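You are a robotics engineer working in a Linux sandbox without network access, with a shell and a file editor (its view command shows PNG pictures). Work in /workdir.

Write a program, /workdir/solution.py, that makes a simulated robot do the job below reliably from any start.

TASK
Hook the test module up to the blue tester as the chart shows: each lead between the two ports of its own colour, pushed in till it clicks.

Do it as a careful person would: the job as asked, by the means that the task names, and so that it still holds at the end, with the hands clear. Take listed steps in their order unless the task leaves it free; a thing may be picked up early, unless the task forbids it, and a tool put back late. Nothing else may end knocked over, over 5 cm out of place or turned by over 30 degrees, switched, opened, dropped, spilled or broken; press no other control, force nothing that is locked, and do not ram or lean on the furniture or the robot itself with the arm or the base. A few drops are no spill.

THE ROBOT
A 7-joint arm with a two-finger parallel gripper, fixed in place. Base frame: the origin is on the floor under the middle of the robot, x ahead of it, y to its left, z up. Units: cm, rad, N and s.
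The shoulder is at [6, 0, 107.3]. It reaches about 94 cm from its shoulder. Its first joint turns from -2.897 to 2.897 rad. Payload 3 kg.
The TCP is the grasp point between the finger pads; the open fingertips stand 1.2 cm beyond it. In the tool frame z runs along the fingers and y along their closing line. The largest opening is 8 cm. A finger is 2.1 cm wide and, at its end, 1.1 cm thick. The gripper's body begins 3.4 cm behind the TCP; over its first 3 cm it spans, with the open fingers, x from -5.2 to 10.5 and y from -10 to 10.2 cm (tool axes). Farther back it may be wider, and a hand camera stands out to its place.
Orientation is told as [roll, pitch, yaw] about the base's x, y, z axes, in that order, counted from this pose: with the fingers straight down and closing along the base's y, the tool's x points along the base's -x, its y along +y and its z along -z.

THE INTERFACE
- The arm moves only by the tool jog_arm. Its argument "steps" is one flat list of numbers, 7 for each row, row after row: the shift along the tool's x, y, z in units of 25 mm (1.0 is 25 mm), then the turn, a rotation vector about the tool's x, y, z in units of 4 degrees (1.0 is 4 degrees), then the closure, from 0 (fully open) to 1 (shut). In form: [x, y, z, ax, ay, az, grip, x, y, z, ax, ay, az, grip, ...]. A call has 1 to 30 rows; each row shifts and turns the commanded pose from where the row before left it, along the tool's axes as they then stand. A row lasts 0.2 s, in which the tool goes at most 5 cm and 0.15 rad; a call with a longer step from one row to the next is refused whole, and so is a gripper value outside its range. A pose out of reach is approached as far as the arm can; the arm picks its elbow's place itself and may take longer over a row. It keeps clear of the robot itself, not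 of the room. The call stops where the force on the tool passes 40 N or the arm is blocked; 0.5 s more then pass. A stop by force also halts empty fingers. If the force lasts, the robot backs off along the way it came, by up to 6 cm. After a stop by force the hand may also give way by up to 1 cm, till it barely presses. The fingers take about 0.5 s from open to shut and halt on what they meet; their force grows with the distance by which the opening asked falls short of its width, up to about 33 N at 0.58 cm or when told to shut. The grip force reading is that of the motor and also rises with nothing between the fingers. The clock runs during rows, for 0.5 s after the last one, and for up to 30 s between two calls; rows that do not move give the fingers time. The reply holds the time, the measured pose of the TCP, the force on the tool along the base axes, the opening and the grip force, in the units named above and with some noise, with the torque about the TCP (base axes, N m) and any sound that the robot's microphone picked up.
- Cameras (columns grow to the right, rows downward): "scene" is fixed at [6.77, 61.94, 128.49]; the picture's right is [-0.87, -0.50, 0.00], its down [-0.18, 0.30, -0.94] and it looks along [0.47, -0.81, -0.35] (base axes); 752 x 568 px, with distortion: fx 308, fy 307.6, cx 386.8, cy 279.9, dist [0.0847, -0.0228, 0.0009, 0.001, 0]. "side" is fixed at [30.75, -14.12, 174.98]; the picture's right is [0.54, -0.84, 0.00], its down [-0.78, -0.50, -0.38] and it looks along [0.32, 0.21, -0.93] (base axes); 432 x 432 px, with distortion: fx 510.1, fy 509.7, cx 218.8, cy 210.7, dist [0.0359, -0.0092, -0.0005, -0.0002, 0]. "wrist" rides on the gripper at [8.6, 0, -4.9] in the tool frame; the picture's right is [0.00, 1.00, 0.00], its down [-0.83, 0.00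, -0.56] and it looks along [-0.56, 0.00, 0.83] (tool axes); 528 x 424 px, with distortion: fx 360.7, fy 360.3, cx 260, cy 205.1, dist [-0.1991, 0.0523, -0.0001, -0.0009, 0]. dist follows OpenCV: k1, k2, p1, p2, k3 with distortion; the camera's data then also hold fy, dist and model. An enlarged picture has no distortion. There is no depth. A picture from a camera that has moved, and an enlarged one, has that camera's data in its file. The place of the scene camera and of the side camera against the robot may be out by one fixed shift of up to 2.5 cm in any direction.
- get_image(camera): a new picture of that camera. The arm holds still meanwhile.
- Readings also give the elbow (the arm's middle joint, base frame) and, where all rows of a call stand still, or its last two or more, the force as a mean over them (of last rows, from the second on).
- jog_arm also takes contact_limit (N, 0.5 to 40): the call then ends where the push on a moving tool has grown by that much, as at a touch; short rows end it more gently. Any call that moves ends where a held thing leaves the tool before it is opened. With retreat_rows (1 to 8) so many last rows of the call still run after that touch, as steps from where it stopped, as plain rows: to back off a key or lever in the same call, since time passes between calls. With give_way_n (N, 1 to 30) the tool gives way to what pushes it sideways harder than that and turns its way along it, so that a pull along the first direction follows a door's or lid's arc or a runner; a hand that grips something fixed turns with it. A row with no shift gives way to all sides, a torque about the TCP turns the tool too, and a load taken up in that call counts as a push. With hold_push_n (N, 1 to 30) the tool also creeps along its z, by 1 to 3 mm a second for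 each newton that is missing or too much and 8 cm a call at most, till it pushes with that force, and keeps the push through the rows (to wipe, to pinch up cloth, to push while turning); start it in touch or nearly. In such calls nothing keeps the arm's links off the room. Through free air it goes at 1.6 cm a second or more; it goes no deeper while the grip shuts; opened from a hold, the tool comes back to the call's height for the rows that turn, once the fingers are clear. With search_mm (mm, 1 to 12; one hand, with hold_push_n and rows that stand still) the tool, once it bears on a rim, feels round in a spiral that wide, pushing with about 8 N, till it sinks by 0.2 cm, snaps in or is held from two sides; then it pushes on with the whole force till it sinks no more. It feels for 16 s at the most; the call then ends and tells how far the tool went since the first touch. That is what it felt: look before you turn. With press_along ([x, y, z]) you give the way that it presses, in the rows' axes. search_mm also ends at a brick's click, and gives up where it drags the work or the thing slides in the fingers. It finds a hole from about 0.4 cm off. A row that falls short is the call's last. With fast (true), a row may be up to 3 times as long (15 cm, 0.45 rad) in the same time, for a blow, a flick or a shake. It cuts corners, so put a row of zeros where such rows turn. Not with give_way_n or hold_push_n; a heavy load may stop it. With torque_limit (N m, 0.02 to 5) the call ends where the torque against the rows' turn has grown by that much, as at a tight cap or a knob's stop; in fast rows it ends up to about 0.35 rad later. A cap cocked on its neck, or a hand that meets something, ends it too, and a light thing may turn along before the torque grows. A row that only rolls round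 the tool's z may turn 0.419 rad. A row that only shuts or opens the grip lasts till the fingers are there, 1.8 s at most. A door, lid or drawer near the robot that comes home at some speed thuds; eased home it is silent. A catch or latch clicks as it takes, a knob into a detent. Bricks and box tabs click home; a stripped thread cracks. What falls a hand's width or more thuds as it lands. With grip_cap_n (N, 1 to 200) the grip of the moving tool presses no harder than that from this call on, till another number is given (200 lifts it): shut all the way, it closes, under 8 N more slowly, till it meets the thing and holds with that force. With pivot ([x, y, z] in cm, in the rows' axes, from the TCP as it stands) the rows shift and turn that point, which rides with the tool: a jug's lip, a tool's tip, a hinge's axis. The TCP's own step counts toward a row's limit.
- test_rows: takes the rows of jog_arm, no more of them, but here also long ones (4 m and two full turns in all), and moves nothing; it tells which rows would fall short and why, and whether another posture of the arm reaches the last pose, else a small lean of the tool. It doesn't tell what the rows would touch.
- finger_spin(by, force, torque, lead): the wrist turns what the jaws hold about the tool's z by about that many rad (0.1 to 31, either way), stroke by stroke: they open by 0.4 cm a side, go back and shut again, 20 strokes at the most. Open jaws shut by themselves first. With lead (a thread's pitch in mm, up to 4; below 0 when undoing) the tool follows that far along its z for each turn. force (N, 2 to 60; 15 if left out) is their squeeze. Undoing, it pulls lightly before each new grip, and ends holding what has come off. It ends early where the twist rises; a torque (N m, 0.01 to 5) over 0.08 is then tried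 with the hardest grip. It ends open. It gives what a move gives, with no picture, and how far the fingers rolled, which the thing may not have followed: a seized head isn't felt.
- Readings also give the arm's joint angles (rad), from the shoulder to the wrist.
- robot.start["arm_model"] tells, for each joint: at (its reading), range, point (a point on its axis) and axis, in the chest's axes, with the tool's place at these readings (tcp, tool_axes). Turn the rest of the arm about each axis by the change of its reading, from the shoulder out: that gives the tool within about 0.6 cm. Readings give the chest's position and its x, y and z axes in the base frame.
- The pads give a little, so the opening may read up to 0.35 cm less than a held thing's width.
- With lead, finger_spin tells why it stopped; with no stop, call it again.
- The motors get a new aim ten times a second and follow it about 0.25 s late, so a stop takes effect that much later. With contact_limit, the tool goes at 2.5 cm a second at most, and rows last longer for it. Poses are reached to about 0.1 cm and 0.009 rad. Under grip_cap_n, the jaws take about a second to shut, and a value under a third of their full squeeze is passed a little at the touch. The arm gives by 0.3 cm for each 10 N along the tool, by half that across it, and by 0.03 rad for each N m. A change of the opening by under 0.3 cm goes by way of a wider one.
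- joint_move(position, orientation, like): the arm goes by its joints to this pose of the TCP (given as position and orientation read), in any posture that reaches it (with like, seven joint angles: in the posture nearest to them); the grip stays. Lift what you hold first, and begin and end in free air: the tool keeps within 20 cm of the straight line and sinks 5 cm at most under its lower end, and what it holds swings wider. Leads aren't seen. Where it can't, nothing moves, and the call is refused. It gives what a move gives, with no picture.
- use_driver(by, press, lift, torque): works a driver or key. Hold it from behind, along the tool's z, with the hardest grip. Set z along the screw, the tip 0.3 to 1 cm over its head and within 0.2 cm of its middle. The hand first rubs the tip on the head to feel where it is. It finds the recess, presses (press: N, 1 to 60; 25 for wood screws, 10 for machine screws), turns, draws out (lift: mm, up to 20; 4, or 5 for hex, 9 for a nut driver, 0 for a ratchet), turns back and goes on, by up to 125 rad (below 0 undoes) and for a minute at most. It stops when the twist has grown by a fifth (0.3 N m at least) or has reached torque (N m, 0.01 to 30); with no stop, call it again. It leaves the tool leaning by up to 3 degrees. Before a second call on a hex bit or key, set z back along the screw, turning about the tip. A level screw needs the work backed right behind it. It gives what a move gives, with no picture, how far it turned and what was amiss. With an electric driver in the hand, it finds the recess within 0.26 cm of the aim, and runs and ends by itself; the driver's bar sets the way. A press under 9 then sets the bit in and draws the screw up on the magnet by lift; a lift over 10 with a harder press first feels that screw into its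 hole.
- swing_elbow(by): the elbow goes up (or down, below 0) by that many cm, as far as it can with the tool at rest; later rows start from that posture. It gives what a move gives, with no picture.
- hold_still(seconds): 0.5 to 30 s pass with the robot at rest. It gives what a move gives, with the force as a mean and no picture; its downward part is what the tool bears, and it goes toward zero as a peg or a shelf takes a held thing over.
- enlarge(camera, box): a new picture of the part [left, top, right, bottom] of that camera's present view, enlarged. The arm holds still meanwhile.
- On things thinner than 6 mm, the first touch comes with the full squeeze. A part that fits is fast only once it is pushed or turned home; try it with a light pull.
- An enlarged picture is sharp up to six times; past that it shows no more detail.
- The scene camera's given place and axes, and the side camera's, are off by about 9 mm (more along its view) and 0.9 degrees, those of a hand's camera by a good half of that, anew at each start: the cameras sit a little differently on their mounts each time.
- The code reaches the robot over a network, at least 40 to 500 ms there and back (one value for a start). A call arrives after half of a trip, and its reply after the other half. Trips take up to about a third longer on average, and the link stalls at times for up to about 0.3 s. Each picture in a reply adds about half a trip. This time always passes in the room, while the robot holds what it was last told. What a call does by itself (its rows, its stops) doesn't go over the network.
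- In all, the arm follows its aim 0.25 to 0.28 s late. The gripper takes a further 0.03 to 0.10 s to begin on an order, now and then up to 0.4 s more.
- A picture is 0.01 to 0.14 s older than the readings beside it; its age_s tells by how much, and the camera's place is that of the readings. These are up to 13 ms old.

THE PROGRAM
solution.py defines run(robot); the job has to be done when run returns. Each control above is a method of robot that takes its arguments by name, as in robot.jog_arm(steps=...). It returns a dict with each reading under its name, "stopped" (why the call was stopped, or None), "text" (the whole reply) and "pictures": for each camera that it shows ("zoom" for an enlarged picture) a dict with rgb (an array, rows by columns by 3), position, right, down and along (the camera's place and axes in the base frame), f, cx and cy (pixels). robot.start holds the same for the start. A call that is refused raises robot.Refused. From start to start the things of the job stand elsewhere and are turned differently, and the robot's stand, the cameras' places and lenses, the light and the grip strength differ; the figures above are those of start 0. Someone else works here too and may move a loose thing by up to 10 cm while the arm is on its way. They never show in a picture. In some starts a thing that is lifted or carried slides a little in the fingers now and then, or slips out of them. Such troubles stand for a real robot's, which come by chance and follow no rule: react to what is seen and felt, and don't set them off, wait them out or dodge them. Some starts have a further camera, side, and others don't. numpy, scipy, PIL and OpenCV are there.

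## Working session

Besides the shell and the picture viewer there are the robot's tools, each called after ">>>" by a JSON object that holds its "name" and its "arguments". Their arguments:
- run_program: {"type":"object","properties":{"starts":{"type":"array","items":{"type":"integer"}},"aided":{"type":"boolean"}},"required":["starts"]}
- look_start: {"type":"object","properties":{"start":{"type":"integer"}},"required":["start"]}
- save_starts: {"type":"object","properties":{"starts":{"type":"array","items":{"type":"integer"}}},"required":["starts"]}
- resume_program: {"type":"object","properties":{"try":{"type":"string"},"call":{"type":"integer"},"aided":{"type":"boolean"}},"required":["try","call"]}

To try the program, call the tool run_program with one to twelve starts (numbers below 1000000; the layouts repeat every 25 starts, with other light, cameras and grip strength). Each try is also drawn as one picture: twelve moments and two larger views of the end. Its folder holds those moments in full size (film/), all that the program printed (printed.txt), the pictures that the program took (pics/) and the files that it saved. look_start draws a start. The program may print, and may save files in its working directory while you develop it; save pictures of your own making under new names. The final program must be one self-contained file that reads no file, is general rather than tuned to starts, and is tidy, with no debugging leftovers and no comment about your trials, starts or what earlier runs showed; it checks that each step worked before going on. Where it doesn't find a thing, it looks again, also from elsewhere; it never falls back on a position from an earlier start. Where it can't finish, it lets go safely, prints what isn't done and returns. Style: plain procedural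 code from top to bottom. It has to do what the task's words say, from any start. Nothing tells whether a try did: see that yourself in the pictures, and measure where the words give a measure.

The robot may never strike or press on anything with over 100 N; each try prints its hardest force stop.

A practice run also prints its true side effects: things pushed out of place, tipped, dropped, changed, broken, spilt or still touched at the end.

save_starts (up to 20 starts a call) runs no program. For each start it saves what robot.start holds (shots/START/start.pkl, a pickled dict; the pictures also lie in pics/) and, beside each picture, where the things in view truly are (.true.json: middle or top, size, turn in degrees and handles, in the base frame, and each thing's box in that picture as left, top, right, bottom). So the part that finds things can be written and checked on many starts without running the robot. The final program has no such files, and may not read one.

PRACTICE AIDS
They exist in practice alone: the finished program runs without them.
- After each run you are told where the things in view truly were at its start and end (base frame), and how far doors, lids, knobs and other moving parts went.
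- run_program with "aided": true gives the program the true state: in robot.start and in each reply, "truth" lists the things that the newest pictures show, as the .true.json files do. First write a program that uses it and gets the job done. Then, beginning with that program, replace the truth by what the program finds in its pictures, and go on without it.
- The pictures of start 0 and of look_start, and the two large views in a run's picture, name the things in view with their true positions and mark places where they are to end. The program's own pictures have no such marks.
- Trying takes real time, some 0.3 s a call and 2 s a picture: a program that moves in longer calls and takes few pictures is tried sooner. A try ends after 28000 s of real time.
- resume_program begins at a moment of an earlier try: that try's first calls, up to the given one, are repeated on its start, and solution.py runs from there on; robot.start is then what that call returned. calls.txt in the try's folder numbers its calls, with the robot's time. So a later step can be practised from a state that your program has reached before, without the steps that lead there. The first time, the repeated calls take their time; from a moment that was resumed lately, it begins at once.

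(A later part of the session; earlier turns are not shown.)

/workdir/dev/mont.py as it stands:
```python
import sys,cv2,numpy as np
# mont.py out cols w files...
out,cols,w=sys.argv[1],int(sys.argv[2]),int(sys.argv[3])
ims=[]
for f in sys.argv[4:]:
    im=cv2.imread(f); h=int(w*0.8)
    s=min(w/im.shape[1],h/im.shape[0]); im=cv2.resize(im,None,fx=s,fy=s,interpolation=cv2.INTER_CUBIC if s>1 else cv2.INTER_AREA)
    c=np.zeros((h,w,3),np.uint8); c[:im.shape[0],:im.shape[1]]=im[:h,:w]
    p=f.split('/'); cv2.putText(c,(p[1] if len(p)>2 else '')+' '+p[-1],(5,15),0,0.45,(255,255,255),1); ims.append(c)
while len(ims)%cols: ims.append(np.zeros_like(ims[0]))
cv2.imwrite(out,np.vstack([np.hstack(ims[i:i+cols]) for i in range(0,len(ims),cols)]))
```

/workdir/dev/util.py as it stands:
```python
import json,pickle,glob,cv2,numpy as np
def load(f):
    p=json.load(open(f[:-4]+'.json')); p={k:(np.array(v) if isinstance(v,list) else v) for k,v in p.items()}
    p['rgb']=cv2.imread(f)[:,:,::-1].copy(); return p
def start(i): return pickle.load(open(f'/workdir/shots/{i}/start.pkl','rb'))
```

```bash
cd /workdir; cat > dev/p1.py <<'E'
"""Hook the test module up to the tester: each lead between the two ports of its own colour.

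Lengths are in cm, forces in N. A heading is an angle about the vertical in degrees; a tilt is
how far the fingers point ahead of straight down, away from the wrist camera.
"""
import itertools
from types import SimpleNamespace

import cv2
import numpy as np
from scipy import ndimage
from scipy.optimize import least_squares, minimize
from scipy.spatial.transform import Rotation

UP = np.array([0.0, 0.0, 1.0])
FINGERS_DOWN = np.diag([-1.0, 1.0, -1.0])
COLOURS = ("red", "black", "yellow", "blue")
BENCH_GREEN = np.array([112.0, 138.0, 114.0])

# The two boxes, measured from the middle of their row of ports; ports by their offset to the left.
BOX_KINDS = {
    "module": dict(width=31.0, depth=13.0, height=8.8,
                   ports=dict(red=10.35, black=3.45, yellow=-3.45, blue=-10.35)),
    "tester": dict(width=29.0, depth=15.0, height=13.0,
                   ports=dict(red=11.16, black=5.58, blue=0.0, yellow=-11.16)),
}
PORT_HEIGHT = 4.6
DISC_RADIUS = 1.45


class GiveUp(Exception):
    """The job cannot be carried on."""


# ---------------------------------------------------------------- geometry

def ahead(heading):
    return np.array([np.cos(np.radians(heading)), np.sin(np.radians(heading)), 0.0])


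def leftward(heading):
    return ahead(heading + 90.0)


def heading_of(vector):
    return float(np.degrees(np.arctan2(vector[1], vector[0])))


def wrap(angle):
    return (angle + 180.0) % 360.0 - 180.0


def frame(heading, rise=0.0):
    """Axes (ahead, left, up) of something with this heading whose nose is raised by `rise`."""
    return Rotation.from_euler("ZY", [heading, -rise], degrees=True).as_matrix()


def hand_axes(heading, tilt):
    return frame(heading, tilt) @ FINGERS_DOWN


# ---------------------------------------------------------------- the arm

def take_reading(job, reply):
    job.reply = reply
    job.tcp = np.array(reply["position"], float)
    job.axes = Rotation.from_euler("xyz", reply["orientation"]).as_matrix() @ FINGERS_DOWN
    job.joints = np.array(reply["joint angles"], float)
    job.snaps += sum(line.count("snap") + line.count("click")
                     for line in reply["text"].splitlines() if line.startswith("heard"))


def send_rows(job, rows, **options):
    """Run rows of jog_arm; returns False if they were stopped."""
    for first in range(0, len(rows), 30):
        steps = [float(value) for row in rows[first:first + 30] for value in row]
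        take_reading(job, job.robot.jog_arm(steps=steps, **options))
        if job.reply["stopped"]:
            job.aim = (job.tcp, job.axes)
            return False
    return True


def follow(job, poses, step=4.0, **options):
    """Move in straight lines through (position, axes) poses; returns whether the last was reached."""
    rows = []
    for position, axes in poses:
        shift = position - job.aim[0]
        turn = Rotation.from_matrix(job.aim[1].T @ axes).as_rotvec()
        count = int(max(np.linalg.norm(shift) / step, np.linalg.norm(turn) / 0.12)) + 1
        for row in range(count):
            now = job.aim[1] @ Rotation.from_rotvec(turn * row / count).as_matrix()
            rows.append([*(now.T @ shift / count / 2.5), *(np.degrees(turn) / count / 4.0), job.grip])
        job.aim = (np.array(position, float), axes)
    if not send_rows(job, rows, **options):
        return False
    turn_left = Rotation.from_matrix(job.axes.T @ job.aim[1]).magnitude()
    if np.linalg.norm(job.aim[0] - job.tcp) > 1.2 or turn_left > 0.06:
        job.aim = (job.tcp, job.axes)
        return False
    return True


def go(job, position, axes, step=4.0, **options):
    return follow(job, [(position, axes)], step, **options)


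def trim(job, position, axes, tolerance=0.06):
    """Take out the small error that is left between the measured pose and the wanted one."""
    for _ in range(3):
        turn_left = Rotation.from_matrix(job.axes.T @ axes).magnitude()
        if np.linalg.norm(position - job.tcp) < tolerance and turn_left < 0.012:
            return
        share = 0.75
        turn = Rotation.from_matrix(job.axes.T @ axes).as_rotvec()
        job.aim = (position - share * (position - job.tcp),
                   axes @ Rotation.from_rotvec(-share * turn).as_matrix())
        go(job, position, axes)


def set_opening(job, width):
    job.grip = float(np.clip(1.0 - width / 8.0, 0.0, 1.0))
    send_rows(job, [[0, 0, 0, 0, 0, 0, job.grip]])


def arm_pose(job, joints):
    """TCP, tool axes and Jacobian that the arm's model gives for these joint angles."""
    model = job.robot.start["arm_model"]
    turn, shift, axes, points = np.eye(3), np.zeros(3), [], []
    for angle, rest, point, axis in zip(joints, model["at"], model["point"], model["axis"]):
        axes.append(turn @ axis)
        points.append(turn @ point + shift)
        joint = cv2.Rodrigues(np.array(axis) * (angle - rest))[0]
        shift = shift + turn @ (point - joint @ point)
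        turn = turn @ joint
    tcp = turn @ model["tcp"] + shift
    jacobian = np.vstack([np.cross(axes, tcp - np.array(points)).T, 30.0 * np.array(axes).T])
    return tcp + job.robot.start["chest position"], turn @ np.array(model["tool_axes"]).T, jacobian


def posture_for(job, position, axes):
    """Joint angles with the elbow up that reach the pose with some room to spare, or None."""
    limits = np.array(job.robot.start["arm_model"]["range"]) + [0.06, -0.06]
    limits[3, 0] = 0.62
    bearing = heading_of(position - [6.0, 0.0, 0.0])
    wrist = np.radians(wrap(bearing - heading_of(axes[:, 1]) + 90.0))
    joints = np.array([np.radians(bearing), 0.4, 0.0, 2.0, 0.0, 0.6, wrist])
    freedom = np.array([1.0, 1.0, 0.3, 1.0, 1.0, 1.0, 1.0])
    for _ in range(40):
        joints = np.clip(joints, *limits.T)
        tcp, tool, jacobian = arm_pose(job, joints)
        error = np.r_[position - tcp, 30.0 * cv2.Rodrigues(axes @ tool.T)[0].ravel()]
        if np.linalg.norm(error) < 0.1:
            return joints
        jacobian = jacobian * freedom
        change = freedom * (jacobian.T @ np.linalg.solve(jacobian @ jacobian.T + 2.0 * np.eye(6), error))
        joints = joints + change * min(1.0, 0.4 / np.abs(change).max())
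    return None


def travel(job, position, axes):
    """Go to a pose high over the bench and leave the arm in its plain elbow-up posture."""
    joints = posture_for(job, position, axes)
    if joints is None:
        return False
    orientation = Rotation.from_matrix(axes @ FINGERS_DOWN).as_euler("xyz")
    try:
        take_reading(job, job.robot.joint_move(position=position.tolist(), orientation=orientation.tolist(),
                                               like=joints.tolist()))
    except job.robot.Refused:
        return go(job, position, axes)
    job.aim = (job.tcp, job.axes)
    return not job.reply["stopped"]


# ---------------------------------------------------------------- the wrist camera

def photograph(job):
    """A wrist picture, white-balanced on the green bench, with a map for each lead colour."""
    picture = job.robot.get_image(camera="wrist")["pictures"]["wrist"]
    return develop(job, picture)


def develop(job, picture):
    rgb = cv2.GaussianBlur(picture["rgb"].astype(np.float32), (0, 0), 0.6)
    r, g, b = rgb.transpose(2, 0, 1)
    green = (g > 1.07 * r) & (g > 1.05 * b) & (b > 0.55 * g) & (r > 0.55 * g) & (g > 40)
    if green.mean() > 0.08:
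        rgb = rgb * (BENCH_GREEN / np.median(rgb[green], axis=0)).astype(np.float32)
    r, g, b = rgb.transpose(2, 0, 1)
    total = r + g + b + 6.0
    greenness = (g - (r + b) / 2) / total
    chroma = (rgb.max(2) - rgb.min(2)) / total
    maps = dict(red=ramp((r - g) / total, 0.12, 0.32),
                yellow=ramp((np.minimum(r, g) - b) / total, 0.10, 0.22) * ramp((r - g) / total, 0.24, 0.16),
                blue=ramp((b - np.maximum(r, g)) / total, 0.03, 0.15),
                black=ramp(greenness, 0.055, 0.02) * ramp(total, 330, 240) * ramp(chroma, 0.17, 0.11))
    bench = ramp(greenness, 0.025, 0.05) * ramp(chroma, 0.2, 0.15) * (g > r) * (g > b)
    lens = np.array([[picture["f"], 0, picture["cx"]], [0, picture["fy"], picture["cy"]], [0, 0, 1.0]])
    return SimpleNamespace(rgb=rgb, maps=maps, bench=bench, lens=lens, dist=np.array(picture["dist"], float),
                           place=np.array(picture["position"], float),
                           axes=np.stack([picture["right"], picture["down"], picture["along"]], axis=1))


def ramp(values, zero_at, one_at):
    return np.clip((values - zero_at) / (one_at - zero_at), 0.0, 1.0)


def camera_pose(view, mount):
    """Place and axes of the camera, corrected by how it really sits on its mount."""
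    return view.place + view.axes @ mount[:3], view.axes @ cv2.Rodrigues(mount[3:6])[0]


def project(view, mount, points):
    place, axes = camera_pose(view, mount)
    local = (points - place) @ axes
    flat = local[..., :2] / np.maximum(local[..., 2:], 0.5)
    x, y = flat[..., 0], flat[..., 1]
    k1, k2, p1, p2, k3 = view.dist
    r2 = np.minimum(x * x + y * y, 2.0)
    radial = 1 + r2 * (k1 + r2 * (k2 + r2 * k3))
    column = x * radial + 2 * p1 * x * y + p2 * (r2 + 2 * x * x)
    row = y * radial + 2 * p2 * x * y + p1 * (r2 + 2 * y * y)
    return np.stack([column, row], axis=-1) * np.diag(view.lens)[:2] + view.lens[:2, 2]


def sight_lines(view, mount, pixels):
    place, axes = camera_pose(view, mount)
    flat = cv2.undistortPoints(np.array(pixels, float).reshape(-1, 1, 2), view.lens, view.dist)[:, 0]
    return place, np.c_[flat, np.ones(len(flat))] @ axes.T


def look_at(job, target, heading, tilt, distance, mover=go):
    """Put the target in the middle of the picture from this distance and photograph it."""
    axes = hand_axes(heading, tilt)
    position = target - axes @ (job.camera_place + distance * job.camera_along)
    if posture_for(job, position, axes) is None or not mover(job, position, axes):
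        return None
    return photograph(job)


# ---------------------------------------------------------------- finding the boxes

def find_discs(view):
    """The coloured rings round the ports, as (colour, middle pixel, long axis in pixels)."""
    discs = []
    rows, columns = view.bench.shape
    for colour in ("red", "yellow", "blue"):
        mask = view.maps[colour] > 0.5
        for outline in cv2.findContours(mask.astype(np.uint8), cv2.RETR_LIST, cv2.CHAIN_APPROX_NONE)[0]:
            moments = cv2.moments(outline)
            left, top, width, height = cv2.boundingRect(outline)
            if moments["m00"] < 45 or min(left, top, columns - left - width, rows - top - height) < 2:
                continue
            short, long = sorted(cv2.fitEllipse(outline)[1])
            misfit = abs(moments["m00"] / (np.pi / 4 * short * long) - 1)
            solidity = moments["m00"] / cv2.contourArea(cv2.convexHull(outline))
            if short < 0.35 * long or misfit > 0.04 or solidity < 1 - 1.1 / np.sqrt(moments["m00"]):
                continue
            middle = np.array([moments["m10"], moments["m01"]]) / moments["m00"]
            brightness = view.rgb[top:top + height, left:left + width].max(2)
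            inner = view.rgb[round(middle[1]), round(middle[0])].max()
            if inner < 0.85 * np.median(brightness[mask[top:top + height, left:left + width]]):
                discs.append((colour, middle, long + 1.0))
    return discs


def port_place(box, colour):
    return box.middle + BOX_KINDS[box.kind]["ports"][colour] * leftward(box.heading)


def find_box(view, mount, kind):
    """A box from one picture: three rings on a level line with the spacing of its ports."""
    discs = find_discs(view)
    colours = ("red", "yellow", "blue")
    offsets = np.array([BOX_KINDS[kind]["ports"][colour] for colour in colours])
    best, best_misfit = None, 0.45
    for trio in itertools.product(*[[disc for disc in discs if disc[0] == colour] for colour in colours]):
        place, lines = sight_lines(view, mount, [disc[1] for disc in trio])
        if lines[:, 2].max() > -0.1:
            continue
        unit_drop = lines / -lines[:, 2:]
        slope, middle = np.polyfit(offsets, unit_drop, 1)
        drop = 1 / np.linalg.norm(slope)
        misfit = drop * np.abs(unit_drop - middle - np.outer(offsets, slope)).max()
        radii = np.array([disc[2] for disc in trio]) * drop / -lines[:, 2] / view.lens[0, 0] / 2
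        heading = heading_of(slope) - 90.0
        if misfit < best_misfit and abs(radii.mean() / DISC_RADIUS - 1) < 0.15 and middle @ ahead(heading) > 0:
            best = SimpleNamespace(kind=kind, middle=place + drop * middle, heading=heading)
            best_misfit = misfit
    return best


def disc_middle(view, mount, box, colour):
    """Where the middle of the area of a port's ring should lie in the picture."""
    turn = np.linspace(0, 2 * np.pi, 12, endpoint=False)[:, None]
    rim = port_place(box, colour) + DISC_RADIUS * (np.cos(turn) * leftward(box.heading) + np.sin(turn) * UP)
    pixels = project(view, mount, rim)
    following = np.roll(pixels, 1, axis=0)
    areas = pixels[:, 0] * following[:, 1] - pixels[:, 1] * following[:, 0]
    return areas @ (pixels + following) / (3 * areas.sum())


def match_discs(job, view, reach):
    """Pair the rings in a picture with the ports that lie within `reach` of them."""
    matches = []
    for colour, middle, size in find_discs(view):
        for box in job.boxes.values():
            if np.linalg.norm(disc_middle(view, job.mount, box, colour) - middle) < size * reach / (2 * DISC_RADIUS):
                matches.append((view, box.kind, colour, middle))
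    return matches


def adjust(job, matches):
    """Fit the camera's mount and the boxes to the rings seen; returns the error left, in pixels."""
    kinds = list(job.boxes)

    def unpack(values):
        return {kind: SimpleNamespace(kind=kind, middle=part[:3], heading=part[3])
                for kind, part in zip(kinds, values[6:].reshape(-1, 4))}

    def errors(values):
        boxes = unpack(values)
        pixels = [disc_middle(view, values[:6], boxes[kind], colour) - middle for view, kind, colour, middle in matches]
        return np.r_[np.ravel(pixels), 0.3 * values[:3], 15.0 * values[3:6], 0.01 * (values[6:] - first[6:])]

    first = np.concatenate([job.mount] + [np.r_[box.middle, box.heading] for box in job.boxes.values()])
    fit = least_squares(errors, first, loss="soft_l1", f_scale=0.4, x_scale="jac")
    job.mount, job.boxes = fit.x[:6], unpack(fit.x)
    return float(np.median(np.linalg.norm(fit.fun[:2 * len(matches)].reshape(-1, 2), axis=1)))


def search_boxes(job):
    """Look round from above until both boxes have been seen."""
    bearing = heading_of(job.tcp - [6.0, 0.0, 0.0])
    shoulder = np.array([6.0, 0.0, job.tcp[2]])
    for radius, rise, tilt in ((38.0, 0.0, 8.0), (46.0, -3.0, 16.0), (32.0, 8.0, 4.0)):
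        for swing in (0, 25, -25, 50, -50, 80, -80):
            heading = bearing + swing
            if job.boxes and swing:
                known = next(iter(job.boxes.values()))
                other = known.middle + leftward(known.heading) * (30.0 if known.kind == "tester" else -30.0)
                heading = heading_of(other - shoulder) + 0.2 * swing
            if not travel(job, shoulder + radius * ahead(heading) + rise * UP, hand_axes(heading, tilt)):
                continue
            view = photograph(job)
            for kind in BOX_KINDS:
                box = job.boxes.get(kind) or find_box(view, job.mount, kind)
                if box:
                    job.boxes[kind] = box
            if len(job.boxes) == 2:
                return
    raise GiveUp("the module and the tester were not both found")


def measure_boxes(job):
    """Photograph both rows of ports from several sides to fix them and the camera's mount."""
    matches = []
    rounds = (((0, 5, 36.0), (35, 18, 27.0), (-35, 18, 27.0), (0, 28, 22.0)),
              ((20, 0, 32.0), (-20, 25, 25.0)))
    for stations in rounds:
        for kind in BOX_KINDS:
            for swing, tilt, distance in stations:
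                box = job.boxes[kind]
                view = look_at(job, box.middle + 2.0 * UP, box.heading + swing, tilt, distance,
                               travel if tilt < 10 else go)
                if view is None:
                    continue
                if not any(match[1] == kind for match in matches):
                    job.boxes[kind] = find_box(view, job.mount, kind) or box
                matches += match_discs(job, view, 3.0)
                error = adjust(job, matches) if matches else np.inf
            go(job, job.tcp + 10.0 * UP, job.axes)
        counts = [sum(match[1] == kind for match in matches) for kind in BOX_KINDS]
        print('DBG calib', counts, round(error, 3), job.mount.round(4), [(b.middle.round(2), round(b.heading, 2)) for b in job.boxes.values()])
        if min(counts) >= 7 and error < 0.6:
            job.bench = np.mean([box.middle[2] for box in job.boxes.values()]) - PORT_HEIGHT
            return
    raise GiveUp("the ports could not be measured")


def new_job(robot):
    job = SimpleNamespace(robot=robot, grip=0.0, snaps=0, mount=np.zeros(6), boxes={}, seated=set())
    take_reading(job, robot.start)
    job.aim = (job.tcp, job.axes)
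    picture = robot.start["pictures"]["wrist"]
    job.camera_place = job.axes.T @ (picture["position"] - job.tcp)
    job.camera_along = job.axes.T @ picture["along"]
    return job

E
cat > /tmp/a.py <<'E'
import sys; sys.path.insert(0,'dev')
from util import *; from p1 import *
import time
for i in range(30):
    s=start(i); job=new_job(SimpleNamespace(start=s)); v=develop(job,s['pictures']['wrist'])
    d=find_discs(v)
    print(i,[x[0][0] for x in d],[(k,b.middle.round(1),round(b.heading)) for k in BOX_KINDS for b in [find_box(v,job.mount,k)] if b])
t=time.time()
job=new_job(SimpleNamespace(start=start(0)))
for p,h,tl in (([45.44, 28.65, 75.69],94,30),([67.56, 33.44, 79.3],10,30),([71.8,43.1,87.8],0,-15),([18.5,81.2,75.7],135,30),([68.9,50.8,75.7],90,30),([76,26.5,75.7],-30,30),([55,-10,79],0,30)):
    print(p,posture_for(job,np.array(p,float),hand_axes(h,tl)))
print(time.time()-t)
E
python3 /tmp/a.py
```

```text
0 ['r', 'r', 'y', 'b', 'b'] [('module', array([71.7, 23.7, 79.9]), 10)]
1 ['r', 'y', 'y', 'b', 'b'] [('tester', array([68.2, 40.3, 78.3]), 35)]
2 ['r', 'r', 'y', 'y', 'b', 'b'] [('module', array([74.2, 28.7, 79.5]), -3), ('tester', array([78.2, -2.5, 78.6]), -16)]
3 ['r', 'y', 'b', 'b'] []
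4 ['y', 'b'] []
5 ['y', 'b'] []
6 ['r', 'r', 'y', 'y', 'b', 'b'] [('module', array([37. , 68.7, 78. ]), 50), ('tester', array([63.4, 49.6, 78.3]), 48)]
7 ['r', 'y', 'b', 'b'] [('tester', array([48.1, 41.3, 78.8]), 47)]
8 ['y', 'b'] []
9 ['r', 'r', 'y', 'b'] [('module', array([34.3, 67.7, 79. ]), 42)]
10 ['r', 'r', 'y', 'y', 'b', 'b'] [('module', array([24.8, 67.4, 79.5]), 47), ('tester', array([49.7, 45.2, 78.7]), 29)]
11 ['r', 'r', 'y', 'y', 'b', 'b'] [('module', array([28.7, 69. , 79.2]), 48), ('tester', array([51. , 43.7, 78.9]), 40)]
12 ['y'] []
13 ['r', 'y', 'b'] [('tester', array([51.6, 41.6, 78.2]), 49)]
14 ['r', 'r', 'y', 'b', 'b'] [('module', array([73.2, 29.3, 79.4]), 7)]
15 ['r', 'y', 'y', 'b', 'b'] [('tester', array([57. , 43. , 78.8]), 37)]
16 ['r', 'r', 'y', 'y', 'b', 'b'] [('module', array([70. , 17.9, 79.3]), 10), ('tester', array([ 65.9, -13.4,  79.4]), -8)]
17 ['r', 'r', 'y', 'y', 'b', 'b'] [('module', array([69.4, 20.5, 79.9]), -3), ('tester', array([ 67.8, -12.4,  79.6]), -9)]
18 ['y', 'b'] []
19 ['r', 'y', 'y', 'b', 'b'] [('tester', array([61.3, 49.1, 79.1]), 33)]
20 ['r', 'y', 'b', 'b'] [('tester', array([57.2, 50. , 77.6]), 47)]
21 ['r', 'y', 'b', 'b'] [('tester', array([60.5, 29.1, 78.9]), 41)]
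22 ['r', 'r', 'y', 'b'] [('module', array([71.9, 20.6, 79.9]), 2)]
23 ['r', 'y', 'y', 'b', 'b'] [('tester', array([55.3, 43.9, 79.7]), 37)]
24 ['y', 'b'] []
25 ['r', 'y', 'b', 'b'] [('tester', array([ 69.3, -10.2,  79.6]), -9)]
26 ['r', 'r', 'y', 'y', 'b', 'b'] [('module', array([43.3, 63.8, 80.1]), 45), ('tester', array([67.9, 40.2, 79.5]), 34)]
27 ['r', 'r', 'y', 'y', 'b'] [('module', array([73.8, 29. , 79.8]), -3)]
28 ['r', 'b'] []
29 ['r', 'y', 'b'] [('tester', array([56.9, 44.2, 78.9]), 38)]
[45.44, 28.65, 75.69] [ 0.42533787  0.50470288  0.18425639  2.33655998  1.46722725  0.36626113
 -2.47570964]
[67.56, 33.44, 79.3] [ 0.65044276  0.78759729 -0.22713682  1.853165   -0.65724722  0.02325075
  1.00834476]
[71.8, 43.1, 87.8] None
[18.5, 81.2, 75.7] [ 1.31837454  1.26037127  0.07698634  0.94838562  0.56943826  0.73050993
 -1.41580415]
[68.9, 50.8, 75.7] [ 0.57798598  1.18465572  0.08589976  1.09466608  0.60169541  0.64351382
 -1.42034645]
[76, 26.5, 75.7] [ 0.48462637  0.98296184 -0.11476119  1.47258243 -0.74674363  0.49163391
  1.59136359]
[55, -10, 79] [-0.49051819  0.52777993  0.21213449  2.59347061 -0.12917769 -0.47087901
 -0.20361516]
0.06733536720275879
```

```bash
cd /workdir; cat dev/p1.py > solution.py; cat >> solution.py <<'E'
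def run(robot):
    import pickle,time
    t=time.time()
    job=new_job(robot)
    search_boxes(job); print('found',job.reply['time'],time.time()-t)
    measure_boxes(job); print('measured',job.reply['time'],time.time()-t)
    m,te=job.boxes['module'],job.boxes['tester']
    h=heading_of(ahead(m.heading)+ahead(te.heading)); o=(m.middle+te.middle)/2; o[2]=job.bench
    views=[]
    for side in (24,-24):
        tgt=o-14*ahead(h)+side*leftward(h)
        look_at(job,tgt,h,-12,44,travel)
        views.append(robot.get_image(camera='wrist')['pictures']['wrist'] if 0 else None)
        print(job.reply['position'],job.reply['joint angles'])
    pickle.dump(dict(mount=job.mount,boxes=job.boxes,bench=job.bench),open('state.pkl','wb'))
    print(time.time()-t)
E
```

```text
(no output)
```

>>> {"name": "run_program", "arguments": {"starts": [0,3]}}

```text
start 0: the program crashed; ended at 60 s after 32 calls; force stops 0; side effects: none; picture: runs/007_start0/film.png
truly, at the start (base frame, cm): red lead middle [48.0, 0.0, 74.4]; red plug middle [45.2, 29.6, 75.0], turned -180.0 degrees; red plug middle [50.9, -29.7, 75.0], turned -178.0 degrees; black lead middle [50.9, 8.0, 74.4]; black plug middle [49.6, 37.8, 75.0], turned 177.0 degrees; black plug middle [52.2, -21.8, 75.0], turned 178.0 degrees; yellow lead middle [57.3, 5.9, 74.3]; yellow plug middle [57.3, 35.4, 74.8], turned 2.0 degrees; yellow plug middle [57.4, -23.6, 74.8], turned 2.0 degrees; blue lead middle [64.4, 13.6, 74.3]; blue plug middle [64.8, 43.1, 74.8], turned 1.0 degrees; blue plug middle [64.1, -15.9, 74.8], turned 1.0 degrees
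truly, at the end (base frame, cm): red lead middle [48.0, 0.0, 74.4]; red plug middle [45.2, 29.6, 75.0], turned -180.0 degrees; red plug middle [50.9, -29.7, 75.0], turned -178.0 degrees; black lead middle [50.9, 8.0, 74.4]; black plug middle [49.6, 37.8, 75.0], turned 177.0 degrees; black plug middle [52.2, -21.8, 75.0], turned 178.0 degrees; yellow lead middle [57.3, 5.9, 74.3]; yellow plug middle [57.3, 35.4, 74.8], turned 2.0 degrees; yellow plug middle [57.4, -23.6, 74.8], turned 2.0 degrees; blue lead middle [64.4, 13.6, 74.3]; blue plug middle [64.8, 43.1, 74.8], turned 1.0 degrees; blue plug middle [64.1, -15.9, 74.8], turned 1.0 degrees; blue tester middle [77.7, -11.7, 80.5], turned -99.0 degrees; test module middle [78.2, 24.6, 78.4], turned -80.0 degrees
found 4.5 5.513758659362793
DBG calib [21, 22] 0.684 [ 0.34   -0.7413  0.3098  0.0017 -0.0083  0.0013] [(array([71.68, 23.47, 78.66]), np.float64(10.09)), (array([ 70.27, -10.57,  78.58]), np.float64(-8.63))]
DBG calib [30, 33] 0.632 [ 0.3594 -0.7386  0.2847  0.0019 -0.0094  0.0014] [(array([71.67, 23.46, 78.68]), np.float64(10.03)), (array([ 70.26, -10.58,  78.59]), np.float64(-8.67))]
Traceback (most recent call last):
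  File "solution.py", line 396, in run
    measure_boxes(job); print('measured',job.reply['time'],time.time()-t)
    ~~~~~~~~~~~~~^^^^^
  File "solution.py", line 379, in measure_boxes
    raise GiveUp("the ports could not be measured")
<run_path>.GiveUp: the ports could not be measured

start 3: the program ran to its end; ended at 40 s after 22 calls; force stops 0; side effects: none; picture: runs/007_start3/film.png
truly, at the start (base frame, cm): red lead middle [43.3, -15.6, 74.4]; red plug middle [63.9, 5.9, 75.0], turned 131.0 degrees; red plug middle [22.7, -37.2, 75.0], turned 133.0 degrees; black lead middle [37.3, -25.4, 74.4]; black plug middle [58.9, -4.9, 75.0], turned 128.0 degrees; black plug middle [15.8, -46.1, 75.0], turned 129.0 degrees; yellow lead middle [37.5, -35.2, 74.4]; yellow plug middle [60.3, -17.0, 74.9], turned -147.0 degrees; yellow plug middle [15.9, -55.3, 74.8], turned -47.0 degrees; blue lead middle [47.9, -25.7, 74.4]; blue plug middle [67.4, -3.8, 74.8], turned -37.0 degrees; blue plug middle [30.8, -49.3, 74.8], turned -23.0 degrees; blue tester middle [43.7, -51.0, 80.5], turned -137.0 degrees
truly, at the end (base frame, cm): red lead middle [43.3, -15.6, 74.4]; red plug middle [63.9, 5.9, 75.0], turned 131.0 degrees; red plug middle [22.7, -37.2, 75.0], turned 133.0 degrees; black lead middle [37.3, -25.4, 74.4]; black plug middle [58.9, -4.9, 75.0], turned 128.0 degrees; black plug middle [15.8, -46.1, 75.0], turned 129.0 degrees; yellow lead middle [37.5, -35.2, 74.4]; yellow plug middle [60.3, -17.0, 74.9], turned -147.0 degrees; yellow plug middle [15.9, -55.3, 74.8], turned -47.0 degrees; blue lead middle [47.9, -25.7, 74.4]; blue plug middle [67.4, -3.8, 74.8], turned -37.0 degrees; blue plug middle [30.8, -49.3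, 74.8], turned -23.0 degrees; blue tester middle [43.7, -51.0, 80.5], turned -137.0 degrees
found 1.7 2.5986764430999756
DBG calib [18, 11] 0.436 [ 2.078e-01 -4.890e-02 -4.317e-01 -3.000e-04 -4.300e-03  7.200e-03] [(array([ 64.07, -23.17,  78.76]), np.float64(-51.57)), (array([ 38.69, -45.58,  78.71]), np.float64(-47.0))]
measured 32.8 31.40767812728882
[54.38, -1.05, 108.32] [-0.197, -0.113, 0.117, 2.145, 0.169, 1.265, 0.716]
[17.93, -32.35, 108.34] [-1.155, -0.518, -0.024, 2.52, -0.079, 1.335, -0.291]
37.9472930431366
```

```bash
cd /workdir; D=$(ls -d runs/* | tail -1); ls $D $D/pics; cat $D/calls.txt; python3 dev/mont.py /tmp/m.png 4 400 $(ls $D/pics/*.png | grep -v 000_)
```

```text
runs/007_start3:
calls.txt
film
film.png
pics
printed.txt
solution.py
state.pkl

runs/007_start3/pics:
000_scene.json
000_scene.png
000_side.json
000_side.png
000_wrist.json
000_wrist.png
002_wrist.json
002_wrist.png
004_wrist.json
004_wrist.png
007_wrist.json
007_wrist.png
010_wrist.json
010_wrist.png
012_wrist.json
012_wrist.png
016_wrist.json
016_wrist.png
019_wrist.json
019_wrist.png
021_wrist.json
021_wrist.png
026_wrist.json
026_wrist.png
028_wrist.json
028_wrist.png
1 1.7 s joint_move
2 2.1 s get_image
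3 4.7 s joint_move
4 5.0 s get_image
5 7.7 s jog_arm
6 8.1 s get_image
7 11.7 s jog_arm
8 12.2 s get_image
9 14.9 s jog_arm
10 15.4 s get_image
11 17.6 s jog_arm
12 20.6 s joint_move
13 21.0 s get_image
14 24.4 s jog_arm
15 24.8 s get_image
16 29.5 s jog_arm
17 29.9 s get_image
18 32.8 s jog_arm
19 35.6 s joint_move
20 36.1 s get_image
21 39.3 s joint_move
22 39.7 s get_image
```

View /tmp/m.png

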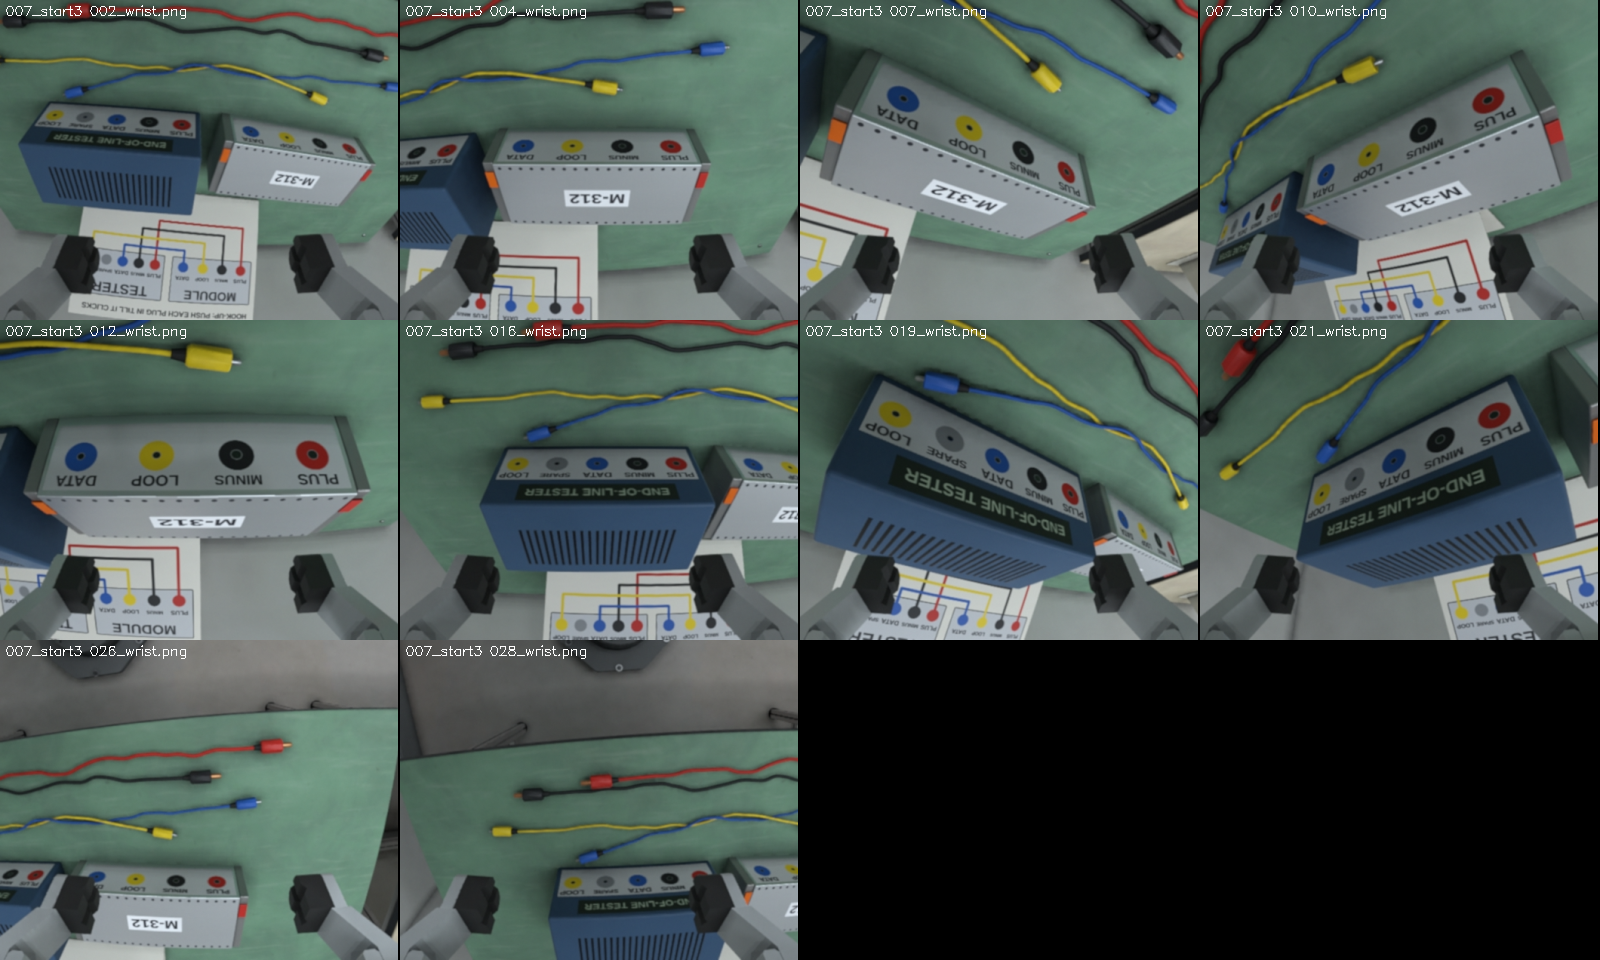

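```bash
cd /workdir; sed -i 's/red=10.35, black=3.45, yellow=-3.45, blue=-10.35/red=10.5, black=3.5, yellow=-3.5, blue=-10.5/; s/red=11.16, black=5.58, blue=0.0, yellow=-11.16/red=11.2, black=5.6, blue=0.0, yellow=-11.2/' dev/p1.py
cat > /tmp/a.py <<'E'
import sys; sys.path.insert(0,'dev')
from util import *; from p1 import *
for d,i in (('runs/007_start0',0),('runs/007_start3',3)):
    job=new_job(SimpleNamespace(start=start(i)))
    vs=[develop(job,load(f)) for f in sorted(glob.glob(d+'/pics/*wrist.png'))[1:]]
    job.boxes={k:next(b for v in vs for b in [find_box(v,job.mount,k)] if b) for k in BOX_KINDS}
    for n in (8,len(vs)):
        m=sum([match_discs(job,v,3) for v in vs[:n]],[])
        print(adjust(job,m),job.mount.round(4),[(b.middle.round(2),round(b.heading,2)) for b in job.boxes.values()])
    for v in vs: print(' '.join(f"{k[0]}{c[0]}{(disc_middle(v,job.mount,job.boxes[k],c)-mm).round(1)}" for vv,k,c,mm in m if vv is v))
E
python3 /tmp/a.py
```

```text
0.2702908523255325 [ 0.3167 -0.5449  0.0754  0.0038 -0.0073  0.0016] [(array([71.74, 23.5 , 78.78]), np.float64(9.93)), (array([ 70.25, -10.55,  78.76]), np.float64(-8.64))]
0.29899278346277 [ 0.3237 -0.5811  0.068   0.0034 -0.0078  0.0017] [(array([71.74, 23.49, 78.76]), np.float64(9.94)), (array([ 70.25, -10.57,  78.75]), np.float64(-8.63))]
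mr[ 0.3 -0.1] my[0.4 0.1] mb[0.3 0. ]
tr[0.2 0. ] mr[0.1 0. ] my[ 0.1 -0. ] ty[0.2 0.2] mb[0.2 0.2] tb[0.2 0.1]
mr[ 0.1 -0.1] tr[-0.3  0.2] tr[ 0.1 -0.1] my[ 0.1 -0. ] mb[-0.  0.]
mr[-0.4  0.2] mr[-0.1 -0.2] my[ 0.  -0.2] mb[-0.7  0.6] mb[-0.1 -0.2]
tr[-0.1  0. ] mr[0.2 0.9] mr[-0.4 -0. ] my[-0.3  0.3] mb[-0.3  0.1]
mr[-0.   0.6] mr[ 0.3 -0.3] my[0.2 1.3] my[ 0.1 -0.2] mb[0.2 0.8] mb[ 0.  -0.1]
tr[-0.3  0.4] tr[-0.1 -0.1] ty[-0.1  0.2] tb[-0.1  0.1] mb[-0.4  0.1]
tr[-0.4  0.2] tr[ 0.2 -0.1] my[-0.1 -0.1] ty[-0.1 -0. ] mb[-0.1 -0.1] tb[-0.5  0.4] tb[ 0.  -0.1]
tr[0.3 0.5] tr[-0.2 -0.5] ty[-0.1  0.1] tb[0.1 0.5] tb[-0.3 -0.1]
tr[-0.2  0.5] tr[ 0.3 -0.5] ty[-0.1 -0.2] tb[0.  0.5] tb[-0.1 -0.4]
mr[-0.1  0.1] mr[ 0.1 -0.3] tr[-0.2  0. ] tr[ 0.5 -0.3] my[ 0.4 -0.2] mb[ 0.2 -0.3]
tr[-0.1  0.2] mr[0.2 0.3] mr[-0.  -0.5] my[-0.1 -0.4] mb[-0.2 -0.2]
tr[-0.1 -0.2] ty[-0.  -0.1] mb[-0.5 -0.1] tb[-0.1 -0.2]
tr[0.3 0.1] tr[ 0.3 -0.9] ty[ 0.  -0.3] tb[0.4 0.1] tb[-0.  -0.6]
0.17580415826663875 [ 1.996e-01 -2.030e-02 -7.264e-01 -4.000e-04 -4.100e-03  7.600e-03] [(array([ 64.09, -23.18,  78.76]), np.float64(-51.6)), (array([ 38.66, -45.54,  78.77]), np.float64(-47.04))]
0.1842856007175309 [ 0.196  -0.0008 -0.729  -0.     -0.0039  0.0077] [(array([ 64.09, -23.18,  78.77]), np.float64(-51.62)), (array([ 38.66, -45.54,  78.78]), np.float64(-47.06))]
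mr[0.1 0.2] tr[0.  0.1] my[0.1 0.2] ty[-0.   0.1] mb[0.1 0.1] tb[0.1 0.2]
tr[-0.2  0.1] mr[-0.2 -0.1] my[-0.1 -0. ] mb[-0.1 -0.1]
mr[-0.1 -0. ] my[ 0.1 -0. ] mb[-0.6  0.5] mb[ 0.1 -0.1]
mr[0.4 0.6] mr[-0.1 -0.3] my[-0.1 -0.1] mb[-0.1 -0. ]
mr[-0.2  0.3] mr[ 0.2 -0.5] my[0.2 0.3] my[ 0.1 -0.3] mb[0.1 0.5] mb[-0.2 -0.2]
tr[-0.  0.] ty[-0. -0.] mb[-0.2 -0.1] tb[-0.   0.1]
tr[ 0.1 -0.1] ty[-0.  -0.1] tb[ 0.  -0.2]
tr[0.2 0.6] tr[-0.1 -0.3] ty[-0. -0.] tb[-0.1 -0.1]
mr[ 0.1 -0.3] tr[-0.  -0.2] my[ 0.1 -0.1]
ty[0.2 0.2] tb[0.1 0.1] mb[-0.1  0. ]
```

```bash
cd /workdir; python3 - <<'E'
s=open('dev/p1.py').read()
s=s.replace("""            if moments["m00"] < 45 or min(left, top, columns - left - width, rows - top - height) < 2:
""","""            is_hole = cv2.contourArea(outline, oriented=True) > 0
            if is_hole or moments["m00"] < 45 or min(left, top, columns - left - width, rows - top - height) < 2:
""")
open('dev/p1.py','w').write(s)
E
cat > /tmp/a.py <<'E'
import sys; sys.path.insert(0,'dev')
from util import *; from p1 import *
for d,i in (('runs/007_start0',0),('runs/007_start3',3)):
    job=new_job(SimpleNamespace(start=start(i)))
    vs=[develop(job,load(f)) for f in sorted(glob.glob(d+'/pics/*wrist.png'))[1:]]
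    job.boxes={k:next(b for v in vs for b in [find_box(v,job.mount,k)] if b) for k in BOX_KINDS}
    for n in (8,len(vs)):
        m=sum([match_discs(job,v,3) for v in vs[:n]],[])
        print(len(m),adjust(job,m),job.mount.round(4),[(b.middle.round(2),round(b.heading,2)) for b in job.boxes.values()])
    keys=sorted({(k,c) for v,k,c,mm in m})
    def res(x):
        o=[]
        for v,k,c,mm in m:
            j=keys.index((k,c)); b=SimpleNamespace(kind=k,heading=job.boxes[k].heading,middle=job.boxes[k].middle+x[6+3*j:9+3*j])
            o+=list(disc_middle(v,x[:6],b,c)-mm)
        return np.array(o)
    r=least_squares(res,np.r_[job.mount,np.zeros(18)],x_scale='jac'); print(r.fun.std(),r.x[:6].round(4), np.sqrt(np.diag(np.linalg.inv(r.jac.T@r.jac)))[:9].round(4)*r.fun.std())
    for j,(k,c) in enumerate(keys): print(k,c,(frame(job.boxes[k].heading).T@r.x[6+3*j:9+3*j]).round(3))
    # radius
    for v,k,c,mm in m[:12]:
        b=job.boxes[k]; g=np.arange(-2,2,.02); P=port_place(b,c)+g[:,None,None]*UP+g[None,:,None]*leftward(b.heading)
        px=project(v,job.mount,P).astype(np.float32); a=ndimage.binary_fill_holes(cv2.remap(v.maps[c],px[...,0],px[...,1],1)>.5).sum()*.0004
        print(k[0]+c[0],round(np.sqrt(a/np.pi),2),end=' ')
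    print()
E
python3 /tmp/a.py
```

```text
32 0.12006151770302945 [ 0.3193 -0.5422  0.0628  0.003  -0.0072  0.0016] [(array([71.76, 23.52, 78.82]), np.float64(9.9)), (array([ 70.27, -10.55,  78.8 ]), np.float64(-8.71))]
52 0.1689456915310332 [ 0.3189 -0.5683  0.0532  0.0026 -0.0076  0.0016] [(array([71.76, 23.5 , 78.8 ]), np.float64(9.9)), (array([ 70.27, -10.57,  78.8 ]), np.float64(-8.72))]
0.1432319878446161 [ 0.3192 -0.5844  0.0771  0.0025 -0.0076  0.0016] [0.0093817  0.02184288 0.01509665 0.00027214 0.00020052 0.0001862
 0.00879444 0.00800667 0.02052514]
module blue [-0.003  0.011 -0.01 ]
module red [ 0.004 -0.007 -0.021]
module yellow [ 0.004 -0.006 -0.019]
tester blue [-0.01   0.003 -0.003]
tester red [ 0.003 -0.013 -0.017]
tester yellow [-0.005  0.014 -0.011]
mr 1.47 my 1.55 mb 1.48 tr 1.48 mr 1.46 my 1.55 ty 1.54 mb 1.48 tb 1.51 mr 1.49 tr 1.49 my 1.55 
29 0.08552530426931527 [ 0.1928 -0.0117 -0.7485 -0.0011 -0.0041  0.0076] [(array([ 64.09, -23.2 ,  78.8 ]), np.float64(-51.62)), (array([ 38.66, -45.55,  78.82]), np.float64(-47.08))]
35 0.09775578831819146 [ 1.881e-01 -6.100e-03 -7.370e-01 -7.000e-04 -3.900e-03  7.700e-03] [(array([ 64.1, -23.2,  78.8]), np.float64(-51.64)), (array([ 38.66, -45.55,  78.81]), np.float64(-47.09))]
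0.09436559202829908 [ 0.1846 -0.0116 -0.7262 -0.0008 -0.0038  0.0078] [0.00759643 0.02528998 0.01571187 0.00030197 0.00017929 0.00015098
 0.00662446 0.00719066 0.02203437]
module blue [ 0.004  0.01  -0.008]
module red [-0.009 -0.008  0.009]
module yellow [ 0.001 -0.005 -0.008]
tester blue [-0.004 -0.001 -0.003]
tester red [ 0.006  0.001 -0.01 ]
tester yellow [ 0.001  0.004 -0.004]
mr 1.32 tr 1.41 my 1.46 ty 1.47 mb 1.44 tb 1.47 tr 1.4 mr 1.42 my 1.5 mb 1.46 mr 1.44 my 1.52 
```

```bash
cd /workdir; sed -i 's/^PORT_HEIGHT = 4.6/PORT_HEIGHT = 4.8/; s/^DISC_RADIUS = 1.45/DISC_RADIUS = 1.5/' dev/p1.py; cat dev/p1.py > solution.py; cat >> solution.py <<'E'
def run(robot):
    import pickle,time
    job=new_job(robot)
    search_boxes(job)
    measure_boxes(job)
    m,te=job.boxes['module'],job.boxes['tester']
    h=heading_of(ahead(m.heading)+ahead(te.heading)); o=(m.middle+te.middle)/2; o[2]=job.bench
    for side in (22,-22):
        look_at(job,o-16*ahead(h)+side*leftward(h),h,-12,44,travel)
    pickle.dump(dict(mount=job.mount,boxes=job.boxes,bench=job.bench),open('state.pkl','wb'))
E
```

```text
(no output)
```

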